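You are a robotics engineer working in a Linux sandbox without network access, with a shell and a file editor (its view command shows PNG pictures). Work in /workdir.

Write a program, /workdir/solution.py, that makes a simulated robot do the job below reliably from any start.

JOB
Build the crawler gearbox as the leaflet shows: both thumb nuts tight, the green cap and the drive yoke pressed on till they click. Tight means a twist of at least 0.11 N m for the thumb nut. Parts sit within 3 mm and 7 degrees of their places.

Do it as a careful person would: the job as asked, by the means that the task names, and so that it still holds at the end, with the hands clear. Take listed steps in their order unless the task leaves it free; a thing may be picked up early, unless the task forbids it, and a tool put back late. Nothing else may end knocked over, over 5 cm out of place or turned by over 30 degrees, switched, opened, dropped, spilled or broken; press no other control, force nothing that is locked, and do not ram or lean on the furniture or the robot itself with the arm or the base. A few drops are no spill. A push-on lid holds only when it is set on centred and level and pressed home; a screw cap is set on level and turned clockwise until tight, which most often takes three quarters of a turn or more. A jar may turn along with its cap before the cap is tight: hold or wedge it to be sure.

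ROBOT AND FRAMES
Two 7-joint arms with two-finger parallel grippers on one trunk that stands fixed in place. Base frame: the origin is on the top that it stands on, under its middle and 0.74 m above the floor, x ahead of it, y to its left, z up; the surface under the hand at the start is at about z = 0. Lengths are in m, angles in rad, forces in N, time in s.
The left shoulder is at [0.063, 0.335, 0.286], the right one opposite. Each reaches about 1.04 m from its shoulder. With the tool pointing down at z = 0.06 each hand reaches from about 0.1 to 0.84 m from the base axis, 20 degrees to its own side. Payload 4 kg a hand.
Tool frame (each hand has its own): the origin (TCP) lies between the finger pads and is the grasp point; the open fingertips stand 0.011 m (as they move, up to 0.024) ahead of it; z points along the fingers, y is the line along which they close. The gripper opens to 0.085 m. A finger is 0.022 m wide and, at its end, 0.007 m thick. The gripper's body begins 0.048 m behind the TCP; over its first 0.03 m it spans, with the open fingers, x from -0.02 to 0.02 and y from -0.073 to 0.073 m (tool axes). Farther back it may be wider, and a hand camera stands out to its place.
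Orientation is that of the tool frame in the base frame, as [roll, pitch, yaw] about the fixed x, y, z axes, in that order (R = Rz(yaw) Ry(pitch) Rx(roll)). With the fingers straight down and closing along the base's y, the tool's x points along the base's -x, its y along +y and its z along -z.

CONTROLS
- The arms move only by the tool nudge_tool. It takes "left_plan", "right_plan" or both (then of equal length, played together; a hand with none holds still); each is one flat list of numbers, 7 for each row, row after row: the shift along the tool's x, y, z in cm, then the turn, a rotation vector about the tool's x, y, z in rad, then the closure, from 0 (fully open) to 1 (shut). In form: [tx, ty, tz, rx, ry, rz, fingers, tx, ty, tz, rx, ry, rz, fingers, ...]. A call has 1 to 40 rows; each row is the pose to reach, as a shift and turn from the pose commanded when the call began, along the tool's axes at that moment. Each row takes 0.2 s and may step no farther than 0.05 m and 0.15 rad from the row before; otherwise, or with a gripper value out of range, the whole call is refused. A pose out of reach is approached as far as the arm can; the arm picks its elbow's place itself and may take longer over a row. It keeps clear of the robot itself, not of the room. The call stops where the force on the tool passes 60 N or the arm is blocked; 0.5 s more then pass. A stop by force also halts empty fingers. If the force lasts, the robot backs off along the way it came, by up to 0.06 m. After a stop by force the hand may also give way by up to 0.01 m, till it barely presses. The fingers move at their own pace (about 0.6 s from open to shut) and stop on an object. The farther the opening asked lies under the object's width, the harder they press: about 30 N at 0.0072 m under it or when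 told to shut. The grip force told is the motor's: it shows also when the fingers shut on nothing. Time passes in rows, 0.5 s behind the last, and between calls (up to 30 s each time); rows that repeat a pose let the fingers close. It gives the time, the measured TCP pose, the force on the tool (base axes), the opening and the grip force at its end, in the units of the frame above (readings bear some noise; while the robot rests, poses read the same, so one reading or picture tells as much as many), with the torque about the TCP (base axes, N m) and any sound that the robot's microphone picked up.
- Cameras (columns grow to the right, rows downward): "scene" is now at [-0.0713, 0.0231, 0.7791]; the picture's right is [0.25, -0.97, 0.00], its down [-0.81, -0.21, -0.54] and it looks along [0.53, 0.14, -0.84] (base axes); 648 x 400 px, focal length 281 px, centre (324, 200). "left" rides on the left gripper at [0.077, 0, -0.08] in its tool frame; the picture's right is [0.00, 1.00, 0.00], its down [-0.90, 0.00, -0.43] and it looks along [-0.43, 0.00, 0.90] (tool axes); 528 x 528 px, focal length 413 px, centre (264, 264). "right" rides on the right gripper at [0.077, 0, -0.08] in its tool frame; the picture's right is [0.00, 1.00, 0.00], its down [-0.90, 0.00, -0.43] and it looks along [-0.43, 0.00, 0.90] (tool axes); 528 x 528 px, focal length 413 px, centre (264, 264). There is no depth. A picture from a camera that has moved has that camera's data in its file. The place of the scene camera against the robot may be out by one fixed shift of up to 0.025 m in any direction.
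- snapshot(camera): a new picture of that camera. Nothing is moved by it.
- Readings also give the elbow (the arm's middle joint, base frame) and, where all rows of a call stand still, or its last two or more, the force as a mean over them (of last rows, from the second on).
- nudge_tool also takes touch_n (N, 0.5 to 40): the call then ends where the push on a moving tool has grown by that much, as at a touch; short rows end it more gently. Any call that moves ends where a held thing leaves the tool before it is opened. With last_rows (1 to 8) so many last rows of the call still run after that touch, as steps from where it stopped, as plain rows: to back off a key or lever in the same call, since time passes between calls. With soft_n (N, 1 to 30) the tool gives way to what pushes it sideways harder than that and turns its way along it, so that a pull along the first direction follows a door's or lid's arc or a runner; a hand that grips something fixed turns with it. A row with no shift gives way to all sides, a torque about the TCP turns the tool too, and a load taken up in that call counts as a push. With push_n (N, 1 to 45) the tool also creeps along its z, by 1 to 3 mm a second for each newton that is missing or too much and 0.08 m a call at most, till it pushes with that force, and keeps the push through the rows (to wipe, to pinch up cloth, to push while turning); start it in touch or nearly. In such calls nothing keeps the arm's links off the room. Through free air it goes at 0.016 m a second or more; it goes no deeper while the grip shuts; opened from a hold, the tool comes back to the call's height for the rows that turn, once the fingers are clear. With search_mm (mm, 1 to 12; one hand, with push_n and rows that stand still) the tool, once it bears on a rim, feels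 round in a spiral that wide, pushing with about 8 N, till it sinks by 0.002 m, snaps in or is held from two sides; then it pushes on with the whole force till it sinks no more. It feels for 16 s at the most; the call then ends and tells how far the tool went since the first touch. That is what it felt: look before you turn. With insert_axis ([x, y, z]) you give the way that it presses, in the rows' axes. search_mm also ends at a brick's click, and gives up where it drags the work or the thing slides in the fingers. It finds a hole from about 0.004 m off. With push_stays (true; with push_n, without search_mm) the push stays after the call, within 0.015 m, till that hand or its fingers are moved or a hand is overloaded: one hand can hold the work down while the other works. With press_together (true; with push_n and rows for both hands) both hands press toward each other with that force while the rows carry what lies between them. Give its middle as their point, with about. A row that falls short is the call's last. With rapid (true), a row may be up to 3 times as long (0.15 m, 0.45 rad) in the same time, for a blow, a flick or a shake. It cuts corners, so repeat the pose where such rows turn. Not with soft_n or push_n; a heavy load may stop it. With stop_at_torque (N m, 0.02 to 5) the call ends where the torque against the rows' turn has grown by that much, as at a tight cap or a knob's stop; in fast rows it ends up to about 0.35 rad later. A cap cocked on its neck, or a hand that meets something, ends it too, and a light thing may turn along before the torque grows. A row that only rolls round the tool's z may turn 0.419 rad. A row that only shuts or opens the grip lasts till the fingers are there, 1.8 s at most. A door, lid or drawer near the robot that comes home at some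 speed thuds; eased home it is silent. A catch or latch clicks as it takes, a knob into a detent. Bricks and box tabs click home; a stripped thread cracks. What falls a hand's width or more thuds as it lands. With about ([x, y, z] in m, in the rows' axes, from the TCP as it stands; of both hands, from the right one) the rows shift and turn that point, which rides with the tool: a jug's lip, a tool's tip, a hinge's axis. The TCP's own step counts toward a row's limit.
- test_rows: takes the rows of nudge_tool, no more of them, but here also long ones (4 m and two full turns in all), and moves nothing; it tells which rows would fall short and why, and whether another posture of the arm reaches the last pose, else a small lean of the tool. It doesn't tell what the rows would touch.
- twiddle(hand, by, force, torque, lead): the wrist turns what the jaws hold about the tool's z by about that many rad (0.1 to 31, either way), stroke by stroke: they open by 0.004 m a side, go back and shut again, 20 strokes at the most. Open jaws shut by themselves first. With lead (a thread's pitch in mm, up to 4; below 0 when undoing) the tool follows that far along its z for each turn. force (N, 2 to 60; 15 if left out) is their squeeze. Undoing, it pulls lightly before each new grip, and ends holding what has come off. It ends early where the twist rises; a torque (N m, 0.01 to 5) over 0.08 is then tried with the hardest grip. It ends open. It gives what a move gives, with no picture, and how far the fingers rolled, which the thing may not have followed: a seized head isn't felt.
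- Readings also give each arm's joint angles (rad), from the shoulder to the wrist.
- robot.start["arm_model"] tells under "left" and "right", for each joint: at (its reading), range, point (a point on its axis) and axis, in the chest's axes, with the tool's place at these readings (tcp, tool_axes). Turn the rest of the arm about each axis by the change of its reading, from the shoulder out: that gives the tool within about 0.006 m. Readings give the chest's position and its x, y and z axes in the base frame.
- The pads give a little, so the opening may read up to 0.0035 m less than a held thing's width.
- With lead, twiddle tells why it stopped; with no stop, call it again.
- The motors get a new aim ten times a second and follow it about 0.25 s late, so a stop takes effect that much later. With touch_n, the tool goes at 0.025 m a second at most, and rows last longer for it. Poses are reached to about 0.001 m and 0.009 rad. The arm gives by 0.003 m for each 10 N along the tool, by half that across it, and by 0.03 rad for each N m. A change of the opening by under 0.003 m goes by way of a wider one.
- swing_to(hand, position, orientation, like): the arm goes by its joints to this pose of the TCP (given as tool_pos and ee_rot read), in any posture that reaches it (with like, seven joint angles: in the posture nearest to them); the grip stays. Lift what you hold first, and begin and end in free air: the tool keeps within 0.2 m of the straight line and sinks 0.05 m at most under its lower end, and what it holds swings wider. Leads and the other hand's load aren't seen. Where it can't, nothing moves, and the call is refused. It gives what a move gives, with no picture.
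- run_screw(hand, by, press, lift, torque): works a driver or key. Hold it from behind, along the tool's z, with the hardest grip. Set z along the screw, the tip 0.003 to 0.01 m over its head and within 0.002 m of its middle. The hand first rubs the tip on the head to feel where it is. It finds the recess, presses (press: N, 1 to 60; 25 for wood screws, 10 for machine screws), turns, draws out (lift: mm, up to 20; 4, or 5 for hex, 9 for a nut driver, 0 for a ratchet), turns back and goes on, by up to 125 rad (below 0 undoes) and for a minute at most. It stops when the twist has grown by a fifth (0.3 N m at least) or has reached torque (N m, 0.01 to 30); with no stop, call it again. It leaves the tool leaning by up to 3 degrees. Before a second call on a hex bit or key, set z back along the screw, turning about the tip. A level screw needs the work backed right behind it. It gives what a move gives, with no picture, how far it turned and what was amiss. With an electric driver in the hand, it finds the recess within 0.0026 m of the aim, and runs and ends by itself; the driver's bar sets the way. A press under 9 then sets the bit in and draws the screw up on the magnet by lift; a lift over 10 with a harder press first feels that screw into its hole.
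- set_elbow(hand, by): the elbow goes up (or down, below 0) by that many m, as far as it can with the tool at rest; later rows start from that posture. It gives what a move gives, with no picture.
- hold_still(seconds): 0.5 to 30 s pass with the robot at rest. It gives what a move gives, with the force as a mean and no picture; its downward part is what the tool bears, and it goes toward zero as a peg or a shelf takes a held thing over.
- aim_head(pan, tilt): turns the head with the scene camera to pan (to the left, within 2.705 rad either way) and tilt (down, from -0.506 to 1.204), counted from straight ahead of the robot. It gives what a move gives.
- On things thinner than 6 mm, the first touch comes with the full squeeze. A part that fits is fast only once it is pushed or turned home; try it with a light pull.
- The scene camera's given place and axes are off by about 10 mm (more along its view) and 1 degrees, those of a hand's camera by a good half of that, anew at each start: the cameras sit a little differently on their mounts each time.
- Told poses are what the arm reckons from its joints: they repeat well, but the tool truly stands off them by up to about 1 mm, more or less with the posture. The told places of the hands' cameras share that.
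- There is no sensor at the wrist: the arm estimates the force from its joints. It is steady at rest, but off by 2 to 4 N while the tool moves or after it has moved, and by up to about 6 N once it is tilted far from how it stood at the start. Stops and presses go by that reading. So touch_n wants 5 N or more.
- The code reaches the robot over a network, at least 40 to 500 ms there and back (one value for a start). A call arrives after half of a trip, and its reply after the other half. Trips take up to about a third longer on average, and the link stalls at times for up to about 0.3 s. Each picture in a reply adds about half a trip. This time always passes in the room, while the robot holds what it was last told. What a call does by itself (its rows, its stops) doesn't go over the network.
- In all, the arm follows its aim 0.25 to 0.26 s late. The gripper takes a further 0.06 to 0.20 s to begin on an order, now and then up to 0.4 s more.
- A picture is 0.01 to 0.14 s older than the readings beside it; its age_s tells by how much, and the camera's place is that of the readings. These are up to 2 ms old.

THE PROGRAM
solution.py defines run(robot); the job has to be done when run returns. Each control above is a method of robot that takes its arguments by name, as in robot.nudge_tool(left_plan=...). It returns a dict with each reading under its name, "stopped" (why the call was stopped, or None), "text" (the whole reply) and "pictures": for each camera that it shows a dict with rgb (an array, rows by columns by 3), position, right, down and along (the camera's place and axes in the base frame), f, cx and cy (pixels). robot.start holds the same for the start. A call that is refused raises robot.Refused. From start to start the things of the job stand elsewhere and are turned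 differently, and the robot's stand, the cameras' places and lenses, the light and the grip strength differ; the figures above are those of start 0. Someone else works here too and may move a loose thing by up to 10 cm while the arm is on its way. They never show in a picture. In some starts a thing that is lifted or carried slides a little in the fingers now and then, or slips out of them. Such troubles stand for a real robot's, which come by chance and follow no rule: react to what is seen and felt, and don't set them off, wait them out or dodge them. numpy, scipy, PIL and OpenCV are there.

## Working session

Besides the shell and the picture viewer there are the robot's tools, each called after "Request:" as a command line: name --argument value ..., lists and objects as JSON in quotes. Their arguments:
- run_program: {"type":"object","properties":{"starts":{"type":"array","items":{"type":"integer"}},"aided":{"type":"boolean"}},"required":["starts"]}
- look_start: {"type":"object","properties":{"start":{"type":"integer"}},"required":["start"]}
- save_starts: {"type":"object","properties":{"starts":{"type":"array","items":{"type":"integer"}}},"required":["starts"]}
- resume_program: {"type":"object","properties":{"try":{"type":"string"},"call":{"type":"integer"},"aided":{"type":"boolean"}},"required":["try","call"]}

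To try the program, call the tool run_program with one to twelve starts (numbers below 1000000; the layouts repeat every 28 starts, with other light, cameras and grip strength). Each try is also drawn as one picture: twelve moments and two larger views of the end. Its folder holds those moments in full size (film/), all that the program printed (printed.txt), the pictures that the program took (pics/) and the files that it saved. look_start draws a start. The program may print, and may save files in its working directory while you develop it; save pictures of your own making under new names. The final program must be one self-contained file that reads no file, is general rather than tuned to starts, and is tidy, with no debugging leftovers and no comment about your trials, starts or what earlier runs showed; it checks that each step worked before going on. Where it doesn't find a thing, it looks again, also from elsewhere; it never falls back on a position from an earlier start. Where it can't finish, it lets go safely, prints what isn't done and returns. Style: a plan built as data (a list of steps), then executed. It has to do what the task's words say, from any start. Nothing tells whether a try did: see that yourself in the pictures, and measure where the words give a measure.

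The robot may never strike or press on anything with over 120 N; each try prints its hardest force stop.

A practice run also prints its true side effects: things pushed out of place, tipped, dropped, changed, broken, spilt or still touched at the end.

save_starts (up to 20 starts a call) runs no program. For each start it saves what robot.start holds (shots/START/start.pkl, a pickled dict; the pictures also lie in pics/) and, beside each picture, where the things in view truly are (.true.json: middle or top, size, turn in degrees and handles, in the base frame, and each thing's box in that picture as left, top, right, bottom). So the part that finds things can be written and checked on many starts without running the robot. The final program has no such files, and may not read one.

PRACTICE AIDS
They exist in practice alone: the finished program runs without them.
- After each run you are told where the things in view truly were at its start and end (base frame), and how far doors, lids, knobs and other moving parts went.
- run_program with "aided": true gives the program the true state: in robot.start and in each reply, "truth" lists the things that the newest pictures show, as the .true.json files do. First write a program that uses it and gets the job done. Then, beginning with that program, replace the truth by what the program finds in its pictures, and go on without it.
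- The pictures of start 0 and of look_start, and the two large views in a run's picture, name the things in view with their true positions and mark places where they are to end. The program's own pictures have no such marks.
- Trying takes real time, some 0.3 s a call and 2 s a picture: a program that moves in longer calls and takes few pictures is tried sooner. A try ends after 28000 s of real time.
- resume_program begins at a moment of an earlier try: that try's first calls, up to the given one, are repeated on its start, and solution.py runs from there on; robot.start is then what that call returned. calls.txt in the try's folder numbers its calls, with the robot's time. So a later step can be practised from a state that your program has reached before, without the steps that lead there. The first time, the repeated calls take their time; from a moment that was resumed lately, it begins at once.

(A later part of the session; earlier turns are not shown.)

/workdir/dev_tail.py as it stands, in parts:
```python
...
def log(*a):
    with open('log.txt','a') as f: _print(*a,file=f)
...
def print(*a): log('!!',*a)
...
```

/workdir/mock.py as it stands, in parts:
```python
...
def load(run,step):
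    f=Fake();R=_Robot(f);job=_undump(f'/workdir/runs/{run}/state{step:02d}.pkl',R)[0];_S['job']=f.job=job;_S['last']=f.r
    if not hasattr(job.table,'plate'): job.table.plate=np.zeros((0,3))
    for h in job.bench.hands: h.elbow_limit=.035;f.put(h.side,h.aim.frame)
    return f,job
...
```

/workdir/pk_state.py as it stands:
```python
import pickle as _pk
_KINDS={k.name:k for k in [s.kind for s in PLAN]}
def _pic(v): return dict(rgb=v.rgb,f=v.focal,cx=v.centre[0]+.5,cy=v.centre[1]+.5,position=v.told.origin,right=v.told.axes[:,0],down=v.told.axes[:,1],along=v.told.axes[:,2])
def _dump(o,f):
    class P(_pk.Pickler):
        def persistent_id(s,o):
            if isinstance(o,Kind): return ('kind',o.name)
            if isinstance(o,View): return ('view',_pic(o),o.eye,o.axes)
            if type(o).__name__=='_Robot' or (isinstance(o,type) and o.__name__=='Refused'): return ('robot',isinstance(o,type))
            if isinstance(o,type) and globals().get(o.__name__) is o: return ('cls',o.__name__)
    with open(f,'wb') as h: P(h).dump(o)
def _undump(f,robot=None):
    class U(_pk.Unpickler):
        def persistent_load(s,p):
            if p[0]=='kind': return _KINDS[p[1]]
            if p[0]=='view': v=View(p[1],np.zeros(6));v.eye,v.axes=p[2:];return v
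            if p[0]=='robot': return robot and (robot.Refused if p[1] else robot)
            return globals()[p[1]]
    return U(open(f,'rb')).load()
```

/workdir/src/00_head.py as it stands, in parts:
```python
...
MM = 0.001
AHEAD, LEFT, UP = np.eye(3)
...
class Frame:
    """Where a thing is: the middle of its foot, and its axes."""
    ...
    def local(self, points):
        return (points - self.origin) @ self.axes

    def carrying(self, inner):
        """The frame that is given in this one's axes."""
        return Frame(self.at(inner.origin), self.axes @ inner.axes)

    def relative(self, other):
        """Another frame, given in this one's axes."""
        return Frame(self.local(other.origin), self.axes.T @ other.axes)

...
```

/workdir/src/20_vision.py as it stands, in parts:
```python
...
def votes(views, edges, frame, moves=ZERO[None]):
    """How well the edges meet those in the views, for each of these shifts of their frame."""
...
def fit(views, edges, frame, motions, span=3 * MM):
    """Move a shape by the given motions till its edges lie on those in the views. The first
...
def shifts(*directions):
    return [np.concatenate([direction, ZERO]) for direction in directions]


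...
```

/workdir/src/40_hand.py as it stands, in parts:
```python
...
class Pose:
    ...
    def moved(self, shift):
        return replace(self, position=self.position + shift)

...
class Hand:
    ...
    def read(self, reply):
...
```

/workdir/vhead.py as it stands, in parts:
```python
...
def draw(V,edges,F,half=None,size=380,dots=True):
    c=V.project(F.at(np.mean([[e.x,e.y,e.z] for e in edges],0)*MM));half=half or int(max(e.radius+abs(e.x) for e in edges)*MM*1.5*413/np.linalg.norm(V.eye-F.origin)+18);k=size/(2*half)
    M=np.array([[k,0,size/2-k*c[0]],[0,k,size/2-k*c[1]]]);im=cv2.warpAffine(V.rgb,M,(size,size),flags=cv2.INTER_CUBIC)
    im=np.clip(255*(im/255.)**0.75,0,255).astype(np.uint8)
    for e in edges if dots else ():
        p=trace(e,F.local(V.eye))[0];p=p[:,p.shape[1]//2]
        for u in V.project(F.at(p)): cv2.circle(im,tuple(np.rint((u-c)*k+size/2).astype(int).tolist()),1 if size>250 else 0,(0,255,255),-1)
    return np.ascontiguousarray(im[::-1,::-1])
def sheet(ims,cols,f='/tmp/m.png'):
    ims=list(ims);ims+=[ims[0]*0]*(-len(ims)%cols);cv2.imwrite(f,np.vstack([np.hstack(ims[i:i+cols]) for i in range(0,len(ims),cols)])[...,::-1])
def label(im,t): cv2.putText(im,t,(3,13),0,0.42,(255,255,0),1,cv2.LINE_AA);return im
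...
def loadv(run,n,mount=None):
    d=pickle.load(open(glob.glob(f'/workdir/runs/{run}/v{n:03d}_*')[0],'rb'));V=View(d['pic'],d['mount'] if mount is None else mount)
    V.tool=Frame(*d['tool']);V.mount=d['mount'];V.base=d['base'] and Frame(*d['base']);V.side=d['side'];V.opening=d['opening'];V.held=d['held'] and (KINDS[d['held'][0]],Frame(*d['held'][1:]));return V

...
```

View /tmp/m.png

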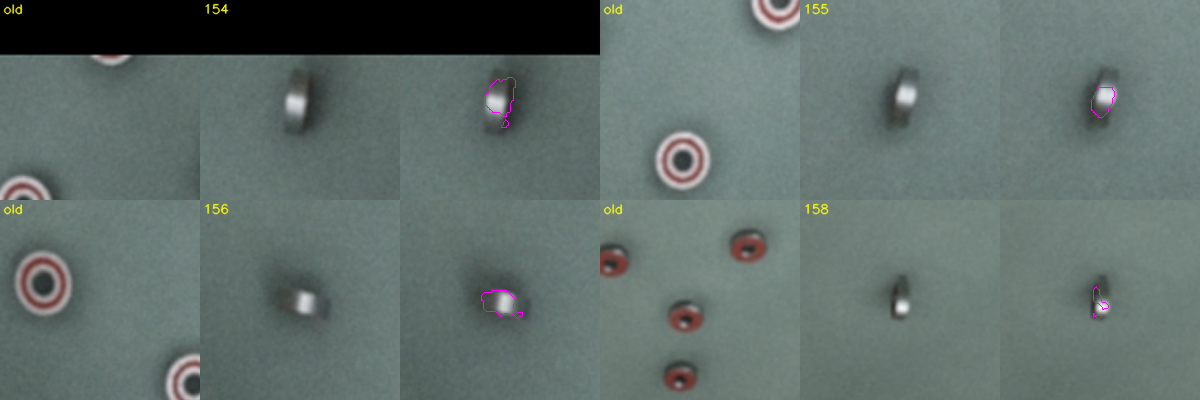

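```bash
cd /workdir; awk '/^STEP 11 /,0' runs/032_start24/log.txt | cut -c1-210 | sed 's/the right hand did not get there: stopped in row//; s/the held thing left the tool.*/LEFT/' | head -70
```

```text
STEP 11 bridge call 799
 approach bridge [364.9 -13.6  10.9] right head 1.62 lean 0.00 turn 0.00 slack 12 call 799
 located v100 [365.  -13.7  11.4] yaw -1.521 shares 0.69 0.68
 watch v101 slide 0.00 w33.9
  LOST #817 nudge_tool from [365.2 -13.2  87.6] to [318.9 -54.1 120.7] 0.0
  #817 nudge_tool {} t1399 [318.9 -54.1 120.7] F [-1.0, -0.2, -1.3] M [0.1, -0.18, -0.04] w0.0 stopped in row 5: LEFT
!! bridge:  5 (right hand): LEFT
 check v103 dz -0.4 share 0.27 False col 0.09
 seek bridge [320.1 -52.8 100. ] v103
 examined v108 [ 317.6 -120.6   30. ] [ 340.3 -100.2   14.8] tilt 0.00 yaw 1.00 astray 1
 approach bridge [ 340.3 -100.2   10.8] right head 1.00 lean 0.00 turn 0.00 slack 12 call 878
  LOST #888 nudge_tool from [ 341.  -100.6   31.2] to [ 340.5 -100.5  112. ] 0.025
  #889 nudge_tool {} t1534 [ 340.3 -100.7  111.6] F [-0.5, -1.2, -0.4] M [0.13, 0.01, -0.15] w0.0 stopped in row 1: LEFT
!! bridge:  1 (right hand): LEFT
 check v110 dz -0.3 share 0.27 False col 0.08
 seek bridge [ 340.4 -100.7   92.4] v110
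 examined v115 [ 324.7 -142.5   30. ] [352.  -83.8  15.5] tilt 0.07 yaw 1.20 astray 1
 approach bridge [351.9 -84.1  11.5] right head 1.20 lean 0.45 turn -0.07 slack 12 call 953
  #967 nudge_tool {'touch_n': 6.0} t1680 [365.3 -12.8  34.8] F [-0.3, -0.9, 2.7] M [0.32, -0.05, -0.01] w34.3 stopped in row 11: TOUCH
   foot [-78.5  88.5  12.2] left 4.4
 set_down [365.2 -13.2  34.4] head 1.62 lean 0.38
 check v117 dz -0.3 share 0.24 False col 0.08
 approach bridge [365.3 -13.6  11. ] left head -1.52 lean 0.00 turn 0.00 slack 12 call 985
!! bridge: the bridge is not seen clearly
 check v121 dz 0.1 share 0.25 False col 0.07
 seek bridge [365.7 -12.3  15.5] v121
 ELBOW right -144 [369.9 -30.3 140.2] h-1.05 l0.14 [133.9 -91.9 625.2] [ 170.  -154.   651.8]
  #1050 set_elbow {'by': 0.2} t1838 [370.  -30.2 140.3] F [-1.1, -1.2, 0.5] M [0.22, -0.06, -0.08] w85.0 right hand out of reach, approached as far as the arm can: row 1
 examined v126 [365.7 -12.3  12. ] [364.9 -12.4  13.7] tilt 0.00 yaw 1.62 astray 1
 approach bridge [364.9 -12.4   9.7] right head -1.52 lean 0.00 turn 0.00 slack 12 call 1065
 ELBOW right -160 [365.2 -12.9 132.6] h-1.52 l0.00 [102.  -59.9 606.1] [ 185.  -164.1  652.1]
  #1071 set_elbow {'by': 0.2} t1883 [365.1 -12.6 133.2] F [0.8, -0.6, 0.1] M [0.2, 0.29, -0.15] w46.4 right hand out of reach, approached as far as the arm can: row 1
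  LOST #1081 nudge_tool from [365.2 -12.6  88.5] to [364.9 -12.  123.1] 0.0
  #1081 nudge_tool {} t1902 [364.9 -12.  123.1] F [-0.2, -1.4, 1.0] M [0.43, 0.11, -0.06] w0.0 stopped in row 7: LEFT
!! bridge:  7 (right hand): LEFT
 check v128 dz 0.1 share 0.25 False col 0.10
 seek bridge [364.9 -11.8 103.7] v128
 ELBOW right -133 [331.6 -90.5 137.2] h-1.22 l0.15 [ 114.  -135.9  654.9] [ 163.1 -227.   680.8]
  #1122 set_elbow {'by': 0.2} t1980 [332.  -90.4 137.7] F [0.1, -0.9, 0.4] M [0.18, 0.11, -0.14] w85.0 right hand out of reach, approached as far as the arm can: row 1
 examined v133 [325.8 -74.2  24. ] [329.  -14.9  16.5] tilt 0.00 yaw 1.49 astray 1
 approach bridge [329.  -14.9  12.5] right head 1.49 lean 0.45 turn 0.00 slack 12 call 1142
  LOST #1150 nudge_tool from [326.8 -14.7  12.5] to [329.1 -13.1  59.4] 0.0
  #1151 nudge_tool {} t2034 [329.8 -12.7  60.4] F [-1.1, -1.0, 1.1] M [0.36, -0.12, -0.04] w0.0 stopped in row 1: LEFT
!! bridge:  1 (right hand): LEFT
 check v135 dz -0.3 share 0.27 False col 0.09
 seek bridge [328.8 -16.5  34.5] v135
 ELBOW right -131 [334.8 -33.8 140.4] h-1.00 l0.15 [ 116.  -112.9  641.8] [ 162.1 -182.   665.9]
  #1193 set_elbow {'by': 0.2} t2112 [335.  -33.9 140.4] F [0.5, -1.4, 0.4] M [0.27, 0.19, -0.13] w85.0 right hand out of reach, approached as far as the arm can: row 1
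 examined v140 [328.8 -16.5  12. ] [335.8 -13.5  12. ] tilt 0.00 yaw 1.62 astray 1
 approach bridge [335.8 -13.5   8. ] left head -1.52 lean -0.30 turn 0.00 slack 6 call 1208
  #1229 nudge_tool {'touch_n': 6.0} t2185 [365.6 -15.6  38.2] F [-1.1, 1.5, -0.9] M [-0.27, -0.05, -0.11] w33.9 stopped in row 11: TOUCH
   foot [-77.8  87.8  12. ] left 4.3
 set_down [365.3 -15.5  37.9] head -1.52 lean -0.30
 check v142 dz 0.2 share 0.25 False col 0.07
 approach bridge [365.5 -14.   11. ] left head 1.62 lean 0.00 turn 0.00 slack 12 call 1244
!! bridge: the bridge is not seen clearly
 check v146 dz 0.2 share 0.25 False col 0.07
 seek bridge [365.5 -15.9  15.2] v146
 ELBOW right -138 [367.4 -35.2 140. ] h-0.94 l0.14 [138.  -98.1 628. ] [ 172. -158.  653.]
  #1304 set_elbow {'by': 0.2} t2333 [367.7 -35.2 140.1] F [-1.0, -0.7, 1.5] M [0.34, -0.07, -0.16] w85.0 right hand out of reach, approached as far as the arm can: row 1
 examined v151 [365.5 -15.9  12. ] [365.3 -16.2  13.6] tilt 0.00 yaw 1.62 astray 1
 approach bridge [365.3 -16.2   9.6] right head -1.52 lean 0.00 turn 0.00 slack 12 call 1319
 ELBOW right -159 [365.1 -16.  133.5] h-1.52 l-0.00 [101.9 -62.9 608.1] [ 186.  -165.9  651.9]
  #1325 set_elbow {'by': 0.2} t2379 [365.2 -15.9 133.2] F [-1.1, -1.7, -0.2] M [0.51, -0.05, -0.07] w46.0 right hand out of reach, approached as far as the arm can: row 1
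   foot [-78.8  88.4   9.6] left 0.0
 set_down [365.2 -14.   35.2] head 1.62 lean 0.00
 check v153 dz 0.0 share 0.26 False col 0.09
 approach bridge [365.2 -13.3  11. ] left head 1.62 lean 0.00 turn 0.00 slack 12 call 1360
!! bridge: the bridge is not seen clearly
 check v157 dz 0.2 share 0.21 False col 0.07
```

```bash
cd /workdir; cat > t47.py <<'E'
from vhead import *
run=sys.argv[1];ims=[]
for n in map(int,sys.argv[2:]):
    V=loadv(run,n);ims.append(label(cv2.resize(np.ascontiguousarray(V.rgb[::-1,::-1]),(352,352),interpolation=cv2.INTER_AREA),str(n)))
sheet(ims,4)
E
python3 t47.py 032_start24 99 100 101 106 108 109 113 115 118 119 124 127
```

```text
(no output)
```

View /tmp/m.png

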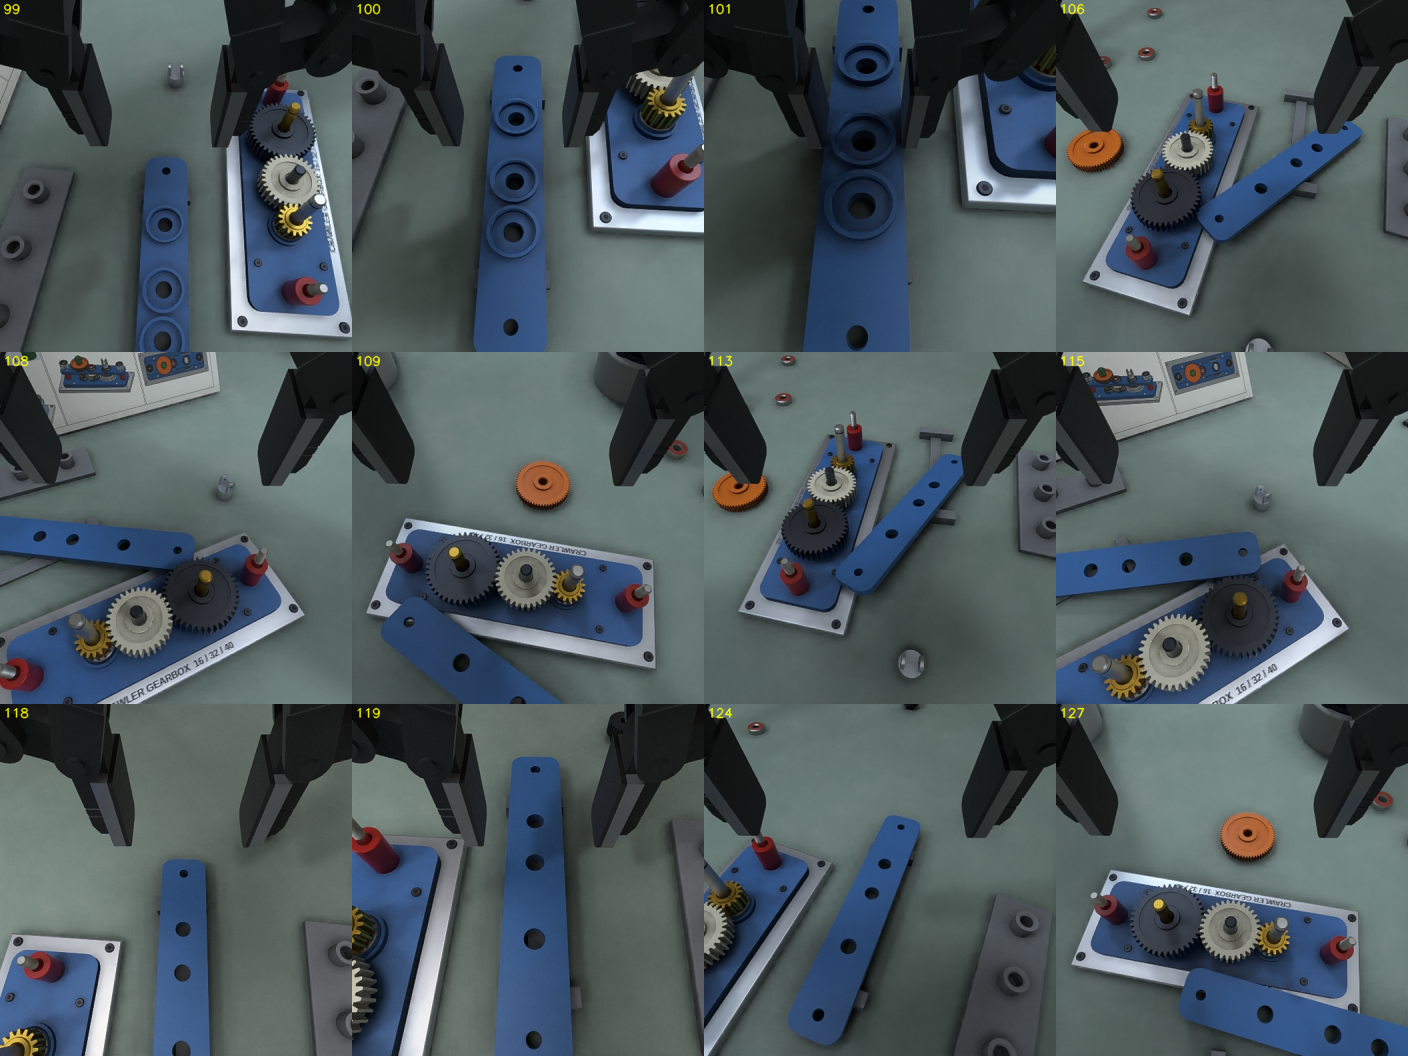

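```bash
cd /workdir; cat > t48.py <<'E'
import glob,re,collections
car=collections.Counter();lost=collections.Counter();det=[]
for f in sorted(glob.glob('runs/0[23]*/log.txt')):
    kind=None;direct=True;lines=open(f).read().split('\n')
    for i,l in enumerate(lines):
        m=re.match(r' approach (.*?) \[.*lean (\S+) turn (\S+)',l)
        if m: kind=m[1];car[kind]+=1
        if l.startswith('  LOST') and not any('DROP' in x for x in lines[max(0,i-2):i+3]):
            lost[kind]+=1;det.append((f[5:-8],kind,re.sub(r' +',' ',l[l.index('from'):])[:70]))
for k in car: print(k,car[k],lost[k])
for d in det: print(*d)
E
python3 t48.py
```

```text
bearing 440 9
long shaft 129 2
short shaft 96 1
output shaft 84 0
small gear 85 0
idler gear 83 0
large gear 93 1
spacer 186 1
bridge 73 6
thumb nut 220 3
spur gear 68 0
drive yoke 138 3
green cap 108 1
020_start2 None from [134. 25.4 88.1] tcp [133.7 25.1 115.2] to [227.6 -4.7 115.7] 0.0
020_start2 None from [ 170.5 -202.6 20.7] tcp [ 170.5 -202.9 44.8] to [ 170.6 -202.6 1
021_start11 None from [423.8 20.9 6.2] tcp [423.7 21. 57.4] to [423.9 20.8 77.4] 0.0
021_start11 None from [ 354.5 -158. 19.3] tcp [ 354.5 -158.4 43.5] to [ 355.1 -158. 112
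021_start2 None from [ 45.3 -94.6 87.7] tcp [ 45.3 -100.6 117.6] to [ 150.1 -115.7 52.
021_start6 None from [394.8 -59.2 87.7] tcp [394.7 -59.3 138.8] to [227.1 -34.1 139.5]
021_start7 None from [ 329.3 -280.9 87.7] tcp [ 329.3 -280.8 116.2] to [ 307.4 -134.1 
024_start33 bearing from [335. 179.1 88.1] to [275.8 -56.8 119.4] 0.0
024_start35 bearing from [319.9 116.6 19.8] to [320.1 117.3 84.8] 0.0
024_start37 thumb nut from [154.9 180.7 88.6] to [220. 54.2 119.2] 0.0
025_start33 long shaft from [467.3 3.5 87.8] to [276.1 -55.8 160.3] 0.0
025_start33 bearing from [295.1 189.9 87.9] to [279.1 -51.4 119.8] 0.0
026_start28 bearing from [156.9 16.5 88.4] to [276.7 45.7 115.9] 0.0
026_start34 bearing from [207.9 -2.4 93.2] to [227.1 -5.3 114.9] 0.0173
026_start36 bearing from [356.4 168.2 19.4] to [356.1 168.4 115.2] 0.0107
028_start56 drive yoke from [277.1 -31.1 88.3] to [196.3 -30.5 117.5] 0.0
028_start63 drive yoke from [225.8 -80.1 88.5] to [ 227.5 -158.3 116.6] 0.0
028_start66 thumb nut from [299.9 225.3 125.9] to [285.7 224.5 150.3] 0.0
028_start68 bridge from [277.6 8.1 81.8] to [277.8 8.3 89.9] 0.0
031_start85 green cap from [ 80.8 -63.7 108.2] to [155.1 -59.6 136.6] 0.0
031_start87 short shaft from [ 395.4 -109.2 4. ] to [394.1 -61.7 47.8] 0.0
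031_start91 drive yoke from [156.5 106.1 28.5] to [162.8 123.8 151. ] 0.0
031_start91 spacer from [245.2 120.3 88.1] to [267.6 -58.2 128.5] 0.0
031_start91 large gear from [ 404.1 -146.3 121.2] to [ 391.1 -155.4 69.3] 0.0
031_start92 bridge from [382.2 12.1 31.6] to [382.3 12.7 112.9] 0.0
031_start93 long shaft from [ 328.8 -134.7 4. ] to [ 340.4 -102.6 33.9] 0.0
031_start97 bearing from [ 42.8 261.4 0. ] to [ 46.3 246. 35. ] 0.0
032_start14 bearing from [229.9 224.4 88.6] to [244.7 152.2 120.1] 0.0
032_start16 thumb nut from [351. 192.7 88.3] to [278.7 -4.7 120.5] 0.0
032_start21 bearing from [277.1 -54.7 82.4] to [277.5 -54.4 83.1] 0.008
032_start24 bridge from [365.2 -13.2 87.6] to [318.9 -54.1 120.7] 0.0
032_start24 bridge from [ 341. -100.6 31.2] to [ 340.5 -100.5 112. ] 0.025
032_start24 bridge from [365.2 -12.6 88.5] to [364.9 -12. 123.1] 0.0
032_start24 bridge from [326.8 -14.7 12.5] to [329.1 -13.1 59.4] 0.0
```

```bash
cd /workdir; for s in 15 16 17 18 19 20 21 22 23 25; do echo "$s $(grep '^cal' runs/032_start$s/log.txt | awk '{print $NF}' | tr '\n' ' ') prongs: $(grep prongs runs/032_start$s/log.txt | awk '{print $2}' | tr '\n' ' ') clicks: $(grep -c 'heard.*snap' runs/032_start$s/log.txt) noclick: $(grep -c 'no click' runs/032_start$s/log.txt) torque: $(grep -c 'torque asked' runs/032_start$s/log.txt)"; done; awk '/^STEP 15 /,/^STEP 16 /' runs/032_start15/log.txt | cut -c1-330; ls runs/032_start15 | grep -v "^v\|state"
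```

```text
15 -1.5704 -1.5708  prongs: 0.49 0.42 -4.65  clicks: 2 noclick: 0 torque: 4
16 -1.5713 -1.5682  prongs: 0.54 0.53 -4.69  clicks: 2 noclick: 0 torque: 4
17 -1.571 -1.5692  prongs: -4.21 1.55  clicks: 2 noclick: 0 torque: 4
18 -1.5688 -1.5698  prongs: 0.48 -4.68  clicks: 2 noclick: 0 torque: 4
19 -1.5711 -1.5707  prongs: -4.66 -4.71  clicks: 2 noclick: 0 torque: 4
20 -1.5697 -1.571  prongs: 0.57 -4.70  clicks: 2 noclick: 0 torque: 4
21 -1.5711 -1.5704  prongs: -3.78 1.57  clicks: 2 noclick: 0 torque: 4
22 -1.5703 -1.5706  prongs: -3.52 -4.71  clicks: 2 noclick: 0 torque: 4
23 -1.5711 -1.5696  prongs: -4.41 -4.68  clicks: 2 noclick: 0 torque: 4
25 -1.571 -1.5679  prongs: -3.85 -3.84 1.56  clicks: 2 noclick: 0 torque: 4
STEP 15 first thumb nut call 922
 approach thumb nut [78.3 83.7  0. ] right head 1.57 lean 0.00 turn 0.00 slack 12 call 922
 located v120 [80.1 83.   0. ] yaw 0.000 shares 1.00 1.00
 watch v121 slide 0.00 w23.1
 watch v122 slide 0.00 w23.1
  #946 nudge_tool {'touch_n': 6.0} t1443 [276.4 -10.5  83.1] F [0.4, -0.2, 1.3] M [0.04, 0.11, 0.12] w23.1 stopped in row 10: TOUCH
   foot [-82.7  -0.1  52.2] left 8.1
  #947 twiddle {'by': 25.0, 'lead': 1.0, 'torque': 0.18} t1506 [276.8 -10.2  80. ] F [2.9, -1.7, -1.3] M [0.27, 0.61, 0.01] w35.3 fingers rolled: 16.93 | strokes: 6
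  #948 twiddle {'by': 25.0, 'lead': 1.0, 'torque': 0.18} t1578 [277.  -10.   78.7] F [3.8, -1.0, -0.4] M [0.29, 0.71, 0.07] w35.3 fingers rolled: 15.708 | strokes: 6
  #949 twiddle {'by': 25.0, 'lead': 1.0, 'torque': 0.18} t1616 [276.6 -10.6  77.9] F [1.9, 0.1, 0.4] M [0.02, 0.36, 0.04] w35.3 fingers rolled: 5.603 | strokes: 4 | stopped: the twist at the wrist rose to the torque asked for
  #950 twiddle {'by': 25.0, 'lead': 1.0, 'torque': 0.18} t1627 [276.7 -10.4  77.8] F [2.5, 0.4, -0.8] M [0.01, 0.37, 0.04] w35.3 fingers rolled: 0.0 | strokes: 2 | stopped: the twist at the wrist rose to the torque asked for
 check v124 dz -0.2 share 0.86 True col 1.00
STEP 16 second thumb nut call 968
calls.txt
film
film.png
log.txt
pics
printed.txt
solution.py
```

```bash
cd /workdir; awk '/^STEP 7 /,/^STEP 8 /' runs/032_start22/log.txt | cut -c1-250 | sed 's/left_//' | head -70; awk '/^STEP 14 /,/^STEP 15 /' runs/032_start19/log.txt | cut -c1-200 | head -12
```

```text
STEP 7 idler gear call 484
 approach idler gear [ 128.9 -186.2    0. ] left head -0.26 lean 0.25 turn 0.00 slack 12 call 484
 located v70 [ 128.1 -186.8    0. ] yaw 0.000 shares 0.89 0.87
  #511 nudge_tool {'touch_n': 6.0} t718 [ 166.8 -194.5   25.3] F [-0.1, 0.4, -0.4] M [0.02, -0.01, 0.02] w39.2 stopped in row 12: TOUCH
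   foot [ 201.9 -106.2   -0.1] left 3.9
 set_down [ 166.8 -194.1   25.4] head -0.26 lean 0.25
 approach idler gear [ 170.  -195.3    0. ] left head -1.57 lean 0.00 turn 0.00 slack 12 call 514
!! idler gear: out of the left hand's reach
 check v73 dz 0.3 share 0.14 False col 0.01
 approach idler gear [ 169.  -196.5    0. ] left head -0.79 lean 0.25 turn 0.00 slack 12 call 534
 located v75 [ 169.4 -196.5    0. ] yaw 0.000 shares 0.95 0.85
  #554 nudge_tool {'touch_n': 6.0} t780 [ 167.2 -196.    25.3] F [-0.3, 3.3, -0.7] M [-0.41, -0.05, 0.08] w38.8 stopped in row 12: TOUCH
   foot [ 201.8 -106.3   -0. ] left 3.9
 set_down [ 167.3 -195.7   25.4] head 0.26 lean 0.25
 check v77 dz 0.4 share 0.12 False col 0.01
 approach idler gear [ 169.9 -195.3    0. ] left head -2.09 lean 0.00 turn 0.00 slack 12 call 570
!! idler gear: out of the left hand's reach
 check v80 dz 0.4 share 0.15 False col 0.01
 approach idler gear [ 168.7 -196.4    0. ] left head -2.62 lean 0.00 turn 0.00 slack 12 aside-5 call 590
 located v82 [ 168.7 -196.6    0. ] yaw 0.000 shares 0.97 0.99
  #610 nudge_tool {'touch_n': 6.0} t870 [ 175.1 -195.2   23.5] F [-0.5, 1.5, -0.2] M [-0.16, -0.07, 0.07] w38.5 stopped in row 12: TOUCH
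   foot [ 201.8 -106.2   -0.3] left 3.7
 set_down [ 175.2 -195.    23.8] head -3.14 lean 0.00
 check v84 dz -0.2 share 0.17 False col 0.01
 approach idler gear [ 170.  -195.2    0. ] left head 0.79 lean 0.00 turn 0.00 slack 12 call 624
 located v86 [ 170.4 -196.1    0. ] yaw 0.000 shares 0.91 0.85
 watch v87 slide 0.00 w39.2
 watch v88 slide 0.00 w39.2
  #651 nudge_tool {'touch_n': 6.0} t926 [275.9  14.3  78.4] F [-0.9, 1.6, 0.7] M [-0.21, -0.18, 0.01] w39.2 stopped in row 5: TOUCH
   foot [-7.4 -0.3 53.2] left 32.4
 watch v89 slide 0.00 w39.2
  #654 nudge_tool {'push_n': 10, 'search_mm': 3} t944 [278.9  11.6  77. ] F [0.0, 4.4, 7.2] M [-0.38, -0.06, -0.13] w38.8 went since the first touch: [0.0017, -0.0017, -0.0011]
 watch v90 slide 1.00 w38.8
  #657 nudge_tool {'touch_n': 6.0} t947 [279.1  11.1  71.6] F [0.0, 1.4, 0.1] M [-0.18, 0.01, 0.03] w38.1 stopped in row 5: TOUCH
   foot [-4.1  3.2 45.4] left 26.6
 watch v91 slide 4.00 w38.1
  #660 nudge_tool {'push_n': 10, 'search_mm': 3} t965 [278.1   8.9  70.9] F [1.1, 0.8, 6.7] M [-0.02, 0.03, -0.06] w38.1 went since the first touch: [-0.0004, -0.0025, -0.0005]
 watch v92 slide 0.00 w38.1
  #663 nudge_tool {'touch_n': 6.0} t967 [277.5   8.5  70.9] F [0.1, 0.6, 1.6] M [-0.09, -0.03, -0.05] w38.1 stopped in row 3: TOUCH
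   foot [-1.5  1.5 40.7] left 21.5
 watch v93 slide 0.00 w38.1
  #666 nudge_tool {'push_n': 10, 'search_mm': 3} t986 [278.    7.4  70.5] F [1.8, 3.7, 7.2] M [-0.31, 0.0, 0.21] w38.1 went since the first touch: [0.0013, -0.0023, -0.0005]
 watch v94 slide 0.00 w38.1
  #669 nudge_tool {'touch_n': 6.0} t988 [277.3   7.2  70.3] F [-0.5, 2.3, -0.5] M [-0.3, -0.08, 0.1] w38.1 stopped in row 3: TOUCH
   foot [-0.1  1.3 40.1] left 21.0
!! idler gear: the idler gear does not go on
  #676 nudge_tool {'touch_n': 6.0} t998 [185.  -14.8  30.9] F [-0.3, 1.1, 0.5] M [-0.23, 0.0, 0.14] w38.1 stopped in row 10: TOUCH
   foot [ 21.6 -91.1   0.7] left 4.6
 set_down [185.  -14.7  30.3] head -1.56 lean 0.00
 check v96 dz 0.1 share 0.14 False col 0.02
 approach idler gear [185. -15.   0.] left head -2.09 lean 0.00 turn 0.00 slack 12 call 691
!! idler gear: the idler gear is not where it was
 check v99 dz -0.2 share 0.16 False col 0.02
 approach idler gear [184.8  -5.3   0. ] left head -1.05 lean 0.00 turn 0.00 slack 12 call 711
 located v101 [185.2  -5.2   0. ] yaw 0.000 shares 0.94 0.96
 watch v102 slide 0.00 w38.5
 watch v103 slide 0.00 w38.5
  #735 nudge_tool {'touch_n': 6.0} t1082 [276.4  14.5  48.1] F [0.0, 1.6, 1.4] M [-0.27, -0.06, 0.05] w38.5 stopped in row 18: TOUCH
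   foot [-7.7  0.4 22.7] left 1.8
 check v105 dz -0.7 share 0.54 True col 0.70
STEP 8 large gear call 750
STEP 14 output upper bearing call 974
 approach bearing [235.6 304.9   0. ] right head 1.57 lean 0.00 turn 0.00 slack 12 call 974
!! output upper bearing: out of the right hand's reach
 check v134 dz -1.6 share 0.23 False col 0.00
 approach bearing [234.8 304.4   0. ] right head -0.79 lean 0.25 turn 0.00 slack 12 call 995
 located v136 [234.7 304.3   0. ] yaw 0.000 shares 1.00 1.00
  #1016 nudge_tool {'touch_n': 6.0} t1644 [244.6 226.   26.8] F [0.6, -0.3, 1.0] M [0.02, 0.04, -0.03] w21.6 stopped in row 12: TOUCH
   foot [-268.2   18.1    0.1] left 4.1
 set_down [244.3 225.7  26.7] head -0.79 lean 0.25
 check v138 dz -1.8 share 0.23 False col 0.00
 approach bearing [245.3 225.3   0. ] right head 1.57 lean 0.00 turn 0.00 slack 12 call 1032
 located v140 [245.4 225.1   0. ] yaw 0.000 shares 1.00 0.99
```

```bash
cd /workdir; cat > t49.py <<'E'
from vhead import *
run=sys.argv[1];ims=[]
for n in map(int,sys.argv[2:]):
    V=loadv(run,n)
    if V.held:
        kind,hold=V.held;F=V.tool.carrying(hold)
        G,sh=fit([V],kind.edges+kind.marks,F,shifts(AHEAD,LEFT),4*MM)
        print(n,V.tool.local(G.origin)*1000-hold.origin*1000,round(sh,2))
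        ims.append(label(draw(V,kind.edges,F,size=340),str(n)))
sheet(ims,4)
E
python3 t49.py 032_start22 87 88 89 90 91 92 102 103
```

```text
87 [ 0.08 -0.15 -0.  ] 0.69
88 [2.7  0.79 0.01] 0.78
89 [2.94 0.54 0.01] 0.73
90 [3.73 1.08 0.  ] 0.37
91 [3.93 1.02 0.01] 0.27
92 [2.39 0.86 0.01] 0.29
102 [0.47 1.25 0.  ] 0.62
103 [ 0.67  0.91 -0.  ] 0.68
```

View /tmp/m.png

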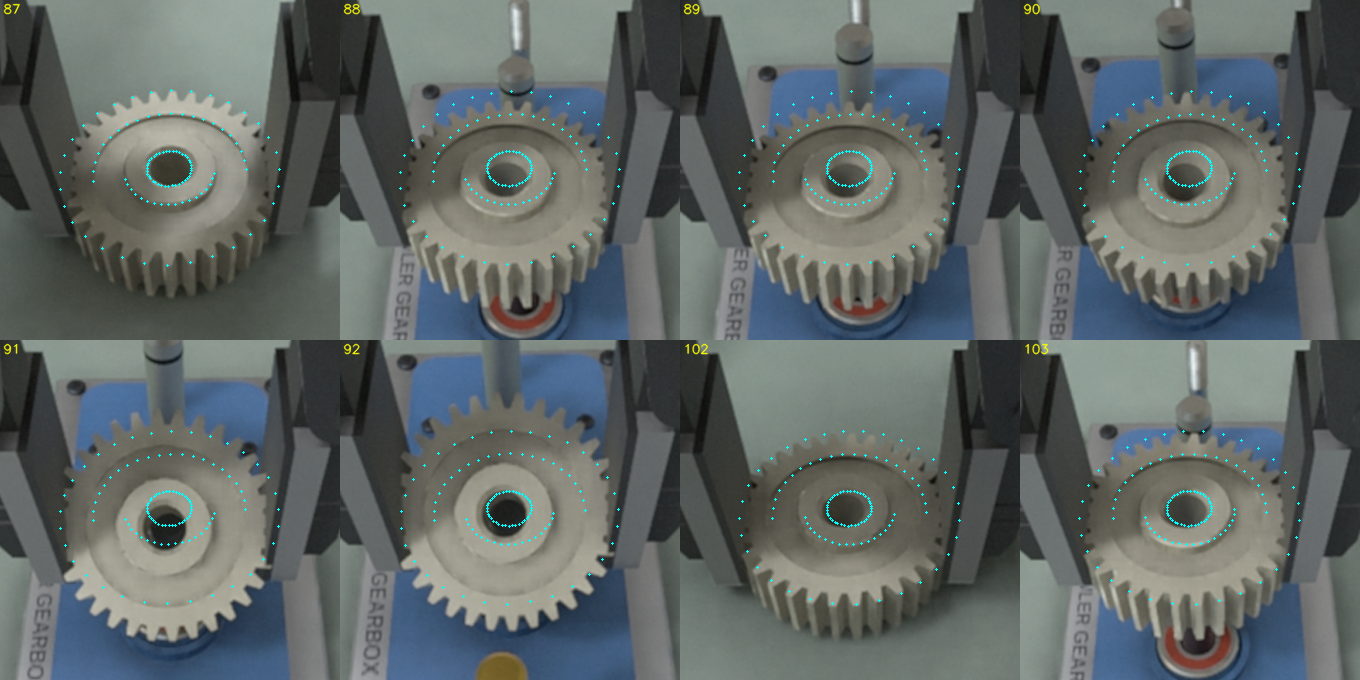

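```bash
cd /workdir; cat > t50.py <<'E'
from vhead import *
import re,multiprocessing as mp
def one(run):
    out=[];first=None;L=open(f'runs/{run}/log.txt').read().split('\n')
    for l in L:
        if l.startswith(' approach'): first=None;k=0
        m=re.match(r' watch v(\d+) slide (\S+)',l)
        if not m: continue
        k+=1
        if k>2: continue
        try: V=loadv(run,int(m[1]))
        except Exception: continue
        if not V.held: continue
        kind,hold=V.held;E=kind.edges+kind.marks
        if k==1:
            F=V.tool.carrying(hold);F,_=fit([V],E,F,shifts(AHEAD,LEFT),1.5*MM);G,s=fit([V],E,F,shifts(AHEAD,LEFT,UP),0);first=V.told.relative(G),s,V.told.relative(F)
        elif first:
            F=V.told.carrying(first[0]);x=V.tool.axes[:,0];z=V.tool.axes[:,2]
            g=np.array(list(itertools.product(np.arange(-6,6.1,.25),repeat=2)))*MM
            mv=g[:,:1]*x+g[:,1:]*z;v=votes([V],E,F,mv);i=v.argmax()
            G,s=fit([V],E,F.moved(mv[i]),shifts(AHEAD,LEFT,UP),0);d=(G.origin-F.origin)@V.tool.axes*1000
            v0=v[np.abs(g).sum(1).argmin()];vx=v[np.abs(g[:,1])<1e-6];vz=v[np.abs(g[:,0])<1e-6]
            out.append((run,int(m[1]),kind.name,float(m[2]),g[i]*1000,d,first[1],s,v.max()/v0,vx.max()/v0,vz.max()/v0,vx.argmax()*.25-6,vz.argmax()*.25-6))
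    return out
if __name__=='__main__':
    runs=[f.split('/')[1] for f in sorted(glob.glob('runs/02[4-9]*/log.txt')+glob.glob('runs/03*/log.txt'))]
    with mp.Pool(8) as P: R=sum(P.map(one,runs),[])
    pickle.dump(R,open('/tmp/slides.pkl','wb'));print(len(R))
    for r in R:
        if r[8]>1.12: print(r[0][:3]+r[0][9:],r[1],r[2][:8],r[3],r[4],np.round(r[5],1),'%.2f %.2f | %.2f x%.2f z%.2f | %.2f %.2f'%r[6:])
E
nproc; time python3 -W ignore t50.py
```

```text
2
783
02429 56 short sh 1.0 [5.  1.5] [4.6 0.  2.1] 0.31 0.44 | 1.37 x1.34 z1.11 | 5.75 1.25
02429 90 spacer -1.0 [ 0.25 -1.25] [ 0.1 -0.1 -1.1] 0.48 0.51 | 1.34 x1.34 z1.33 | -0.75 -1.00
02429 96 spacer -1.0 [ 1.25 -2.5 ] [ 1.  -0.3 -2.3] 0.50 0.42 | 1.33 x1.25 z1.31 | -0.75 -1.00
02433 66 small ge -0.25 [ 2.75 -3.25] [ 3.4  0.1 -4. ] 0.51 0.59 | 1.16 x1.02 z1.03 | -0.25 -0.25
02434 66 small ge -0.75 [ 2.5 -3.5] [ 0.7 -0.1 -1.5] 0.55 0.64 | 1.22 x1.16 z1.20 | -0.25 -0.50
02439 48 long sha 0.0 [ 2.5  -2.75] [ 2.4  0.  -2.7] 0.70 0.80 | 1.12 x1.00 z1.00 | 0.00 0.00
02534 68 small ge -0.25 [ 1.25 -2.  ] [ 1.4 -0.1 -2.2] 0.55 0.67 | 1.15 x1.10 z1.10 | -0.25 -0.25
02537 48 long sha 0.0 [ 2.75 -3.  ] [ 2.6 -0.  -2.8] 0.70 0.82 | 1.13 x1.00 z1.00 | 0.00 0.00
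02637 48 long sha 0.0 [ 3.   -3.25] [ 2.8 -0.  -3.1] 0.77 0.80 | 1.12 x1.00 z1.00 | 0.00 0.00
02637 93 spacer -1.0 [-0.25 -0.75] [-0.6  0.1 -0.3] 0.44 0.41 | 1.27 x1.26 z1.27 | -0.75 -1.00
02856 145 drive yo 0.0 [0. 6.] [-1.9  0.2  8.4] 0.34 0.51 | 1.13 x1.00 z1.13 | 0.00 6.00
02868 69 small ge 0.75 [ 5.   -5.75] [ 4.8  0.1 -5.5] 0.56 0.64 | 1.25 x1.05 z1.04 | 0.50 0.75
03189 82 small ge 0.25 [ 3.5 -4.5] [ 4.1  0.1 -5.2] 0.49 0.69 | 1.24 x1.00 z1.01 | 0.00 0.25
03189 162 drive yo 1.5 [ 1.75 -4.75] [ 1.9 -0.1 -5. ] 0.45 0.43 | 1.19 x1.11 z1.09 | 1.75 4.50
03190 54 short sh 0.0 [-5.  5.] [-3.3  0.1  3.3] 0.56 0.69 | 1.15 x1.00 z1.00 | 0.00 0.00
03190 66 small ge -0.5 [ 1.75 -2.25] [ 1.9 -0.1 -2.5] 0.56 0.64 | 1.16 x1.06 z1.07 | -0.25 -0.25
03190 88 spacer 2.25 [1. 6.] [0.2 0.1 7. ] 0.49 0.54 | 2.37 x1.49 z1.46 | 3.75 6.00
03190 129 thumb nu -0.5 [-0.25 -0.25] [-0.3 -0.  -0.2] 0.93 0.93 | 1.38 x1.38 z1.38 | -0.50 -0.50
03190 147 drive yo -0.75 [4.75 6.  ] [4.  0.1 7.2] 0.37 0.45 | 1.22 x1.03 z1.04 | -6.00 -2.00
03214 80 output s 0.5 [ 2.25 -2.  ] [ 2.6  0.2 -2.5] 0.49 0.64 | 1.16 x1.11 z1.09 | 0.50 0.50
03215 48 long sha 0.0 [ 2. -2.] [ 2.  -0.1 -2. ] 0.56 0.84 | 1.13 x1.00 z1.00 | 0.00 0.00
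03215 68 small ge -0.25 [ 3.25 -4.  ] [ 3.6 -0.  -4.4] 0.57 0.64 | 1.15 x1.05 z1.08 | -0.25 -0.25
03216 60 long sha 0.5 [ 2.75 -2.75] [ 2.8 -0.1 -2.7] 0.70 0.74 | 1.29 x1.16 z1.15 | 0.25 0.25
03217 68 long sha 3.75 [1.5  2.25] [ 1.8 -0.   1.8] 0.74 0.64 | 1.49 x1.39 z1.39 | 3.00 4.00
03217 74 short sh 0.5 [-1.5  6. ] [-1.3 -0.1  6. ] 0.56 0.59 | 1.41 x1.19 z1.38 | 0.75 4.50
03219 75 short sh -0.25 [-5.25  5.25] [-4.7  0.2  4.7] 0.59 0.70 | 1.13 x1.03 z1.03 | -0.25 -0.25
03220 48 long sha 0.0 [ 2.75 -3.25] [ 2.5  0.  -2.9] 0.69 0.77 | 1.14 x1.00 z1.00 | 0.00 0.00
03222 48 long sha 0.75 [ 2.75 -2.75] [ 2.7 -0.1 -2.7] 0.66 0.69 | 1.33 x1.27 z1.27 | 0.50 0.75
real	0m43.517s
user	1m18.990s
sys	0m4.074s
```

```bash
cd /workdir; cat > /tmp/a.py <<'E'
import pickle,numpy as np
np.set_printoptions(precision=2,suppress=True)
R=pickle.load(open('/tmp/slides.pkl','rb'))
for r in R:
    if r[0]=='032_start22' and r[1] in(88,103) or abs(r[3])>0.6 and r[8]<=1.12: print(r[0][:3]+r[0][9:],r[1],r[2][:8],r[3],r[4],np.round(r[5],1),'%.2f %.2f | %.2f x%.2f z%.2f | %.2f %.2f'%r[6:])
E
python3 /tmp/a.py; grep -c "search_mm" runs/032*/log.txt | tr '\n' ' ' | sed 's/runs.032_start//g; s/.log.txt//g'; echo; for s in 14 17 25; do grep -B6 -A3 "search_mm" runs/032_start$s/log.txt | grep -v "approach\|located" | cut -c1-20,48-200 | sed 's/ M \[[^]]*\]//' | head -44; done
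```

```text
02431 114 bridge -0.75 [ 0.   -0.25] [ 0.  -0.1 -0.3] 0.47 0.45 | 1.02 x1.00 z1.02 | 0.00 -0.25
02431 154 bridge -0.75 [ 0.   -0.25] [ 0.  -0.2 -0.4] 0.40 0.41 | 1.02 x1.00 z1.02 | 0.00 -0.25
02431 184 bridge -0.75 [ 0.  -0.5] [ 0.1  0.  -0.4] 0.42 0.44 | 1.03 x1.00 z1.03 | 0.00 -0.50
02431 194 bridge -0.75 [ 0.  -0.5] [-0.1 -0.2 -0.4] 0.33 0.46 | 1.05 x1.02 z1.05 | -0.25 -0.50
03192 175 drive yo -0.75 [ 0.75 -1.25] [ 0.8  0.  -1.3] 0.46 0.39 | 1.05 x1.02 z1.03 | -0.50 -0.50
03220 150 green ca -0.75 [-1.25  1.25] [-0.7  0.   0.5] 0.87 0.74 | 1.08 x1.06 z1.05 | -0.25 -0.25
03222 88 idler ge 0.0 [ 0.5 -0.5] [ 0.6  0.1 -0.6] 0.71 0.76 | 1.04 x1.01 z1.00 | 0.25 0.25
03222 103 idler ge 0.0 [ 0.25 -0.25] [ 0.2  0.1 -0.1] 0.67 0.68 | 1.00 x1.00 z1.00 | 0.00 0.00
14:1 15:0 16:0 17:1 18:0 19:0 20:0 21:0 22:3 23:0 24:0 25:5 
 watch v130 slide 0.
 watch v131 slide 0.
  #1031 nudge_tool {7  44.7  75.8] F [1.6, -1.0, 0.0] w21.2 stopped in row 17: TOUCH
   foot [-37.5   0.4
 watch v132 slide 0.
  #1034 nudge_tool {3} t1655 [277.8  46.5  74.3] F [1.1, -1.2, 1.7] w21.2 went since the first touch: [0.0007, 0.002, 0.0002] | stopped in row 3: it sa
 check v134 dz 0.6 s
STEP 13 middle upper
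 watch v73 slide 0.0
 watch v74 slide 0.5
  #553 nudge_tool {' 16.   63.7] F [0.4, -0.3, -0.2] w8.0 stopped in row 10: TOUCH
   foot [-7.6 -0.2 1
 watch v75 slide 0.7
  #556 nudge_tool {'} t798 [277.7  17.2  59.1] F [-2.2, -2.7, 8.0] w8.0 went since the first touch: [0.0004, 0.0007, -0.0044]
 check v77 dz 0.2 sh
STEP 5 output shaft 
 watch v93 slide 0.0
 watch v94 slide 0.2
  #689 nudge_tool {' -75.2  86.8] F [-2.0, 0.2, 0.6] w16.0 stopped in row 8: TOUCH
   foot [82.4 -0.6 5
 watch v95 slide 0.0
  #692 nudge_tool {'} t1117 [227.2 -75.2  46.1] F [-1.4, 1.4, 2.1] w16.0 went since the first touch: [-0.0004, 0.0002, -0.0409] | stopped in row 3: it
 check v97 dz -0.4 s
STEP 11 bridge call 
--
 watch v108 slide 0.
 watch v109 slide 0.
  #800 nudge_tool {'  46.7 100.8] F [0.9, 3.0, -1.1] w21.6 stopped in row 7: TOUCH
   foot [-38.2   0.3
 watch v110 slide -0
  #803 nudge_tool {'} t1308 [225.   45.   74.2] F [1.8, 1.5, 0.3] w21.6 went since the first touch: [-0.0017, -0.0013, 0.0002] | stopped in row 3: it sa
 check v112 dz 0.6 s
STEP 13 middle upper
--
 watch v147 slide 0.
 watch v148 slide 0.
  #1146 nudge_tool {8  44.3  97.5] F [-1.3, 0.1, 1.8] w47.6 stopped in row 5: TOUCH
   foot [-37.3   0.6
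 watch v149 slide 0.
  #1149 nudge_tool {3} t2249 [227.   42.5  76.1] F [-2.2, 0.2, 3.1] w47.6 went since the first touch: [-0.0019, -0.0013, -0.021] | stopped in row 3: it
 check v151 dz -0.2 
STEP 18 drive yoke c
--
 watch v156 slide 0.
 watch v157 slide 0.
  #1210 nudge_tool {7 -30.7  90.1] F [-1.6, 1.3, 2.5] w16.8 stopped in row 6: TOUCH
   foot [38.   0.1 6
 watch v158 slide 0.
  #1213 nudge_tool {3} t2348 [227.7 -30.4  80.7] F [-1.8, 1.1, 2.4] w16.8 went since the first touch: [-0.0006, 0.0004, -0.0088] | heard: snap | stoppe
 prongs 1.56
 check v160 dz 0.2 s
STEP 19 green cap ca
--
 watch v165 slide 0.
 watch v166 slide 0.
  #1274 nudge_tool {3  43.6 100.7] F [-1.4, 1.1, 1.0] w18.1 stopped in row 7: TOUCH
   foot [-36.9   0.1
 watch v167 slide -0
  #1277 nudge_tool {3} t2457 [226.   44.8  93.8] F [-1.3, -0.7, 2.0] w18.1 went since the first touch: [-0.0022, 0.0011, -0.0011] | heard: snap | stopp
 check v169 dz 1.1 s
```

```bash
cd /workdir; cat > /tmp/a.py <<'E'
exec(open('/workdir/vhead.py').read())
for n in list(range(85,93))+[102,103]:
    V=loadv('032_start22',n);F=V.tool.relative(V.told)
    print(n,V.side,F.origin*1000,np.degrees(Rotation.from_matrix(F.axes).as_euler('xyz')),V.held and V.held[1].origin*1000,V.tool.origin*1000, V.tool.relative(Frame(V.eye,V.axes)).origin*1000)
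E
python3 /tmp/a.py; sed -n '643,652p' runs/032_start22/calls.txt | cut -c1-200
```

```text
85 left [ 75.71  -0.09 -80.45] [-25.48   0.06  89.93] None [ 169.9 -195.1  125. ] [ 75.34  -6.27 -77.56]
86 left [ 75.71   0.35 -80.25] [-25.5   -0.05  89.93] None [ 170.1 -196.1   70.3] [ 75.34  -5.83 -77.37]
87 left [ 75.5   -0.02 -80.25] [-25.49   0.06  89.94] [ 0.3  -0.01 25.2 ] [ 170.3 -196.4   25.2] [ 75.13  -6.2  -77.36]
88 left [ 77.86   0.98 -80.14] [-25.45  -0.04  89.97] [ 0.3  -0.01 25.2 ] [275.7  14.6  86.4] [ 77.5   -5.19 -77.26]
89 left [ 77.96   0.78 -80.04] [-25.44  -0.05  89.98] [ 0.3  -0.01 25.2 ] [275.9  14.2  78.4] [ 77.6   -5.39 -77.16]
90 left [ 77.79   0.99 -80.05] [-25.51   0.03  89.89] [ 0.3  -0.01 25.2 ] [279.   11.3  77. ] [ 77.42  -5.18 -77.16]
91 left [ 77.74   0.64 -80.07] [-25.43   0.05  89.88] [ 0.3  -0.01 26.2 ] [277.8  11.9  71.8] [ 77.37  -5.54 -77.18]
92 left [ 77.84   0.51 -80.12] [-25.46   0.02  89.86] [ 0.3  -0.01 30.2 ] [277.8   9.   70.7] [ 77.46  -5.66 -77.23]
102 left [ 77.64   1.42 -80.  ] [-25.51  -0.01  89.93] [ 0.3 -0.  25.4] [185.   -5.   25.4] [ 77.27  -4.76 -77.12]
103 left [ 77.74   1.01 -80.16] [-25.44   0.03  89.99] [ 0.3 -0.  25.4] [276.1  14.3  86.5] [ 77.38  -5.16 -77.27]
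643 917.4 s nudge_tool
644 919.8 s swing_to
645 920.8 s nudge_tool
646 921.6 s swing_to
647 922.6 s nudge_tool
648 923.4 s swing_to
649 924.3 s nudge_tool
650 924.4 s snapshot
651 926.1 s nudge_tool
652 927.0 s nudge_tool
```

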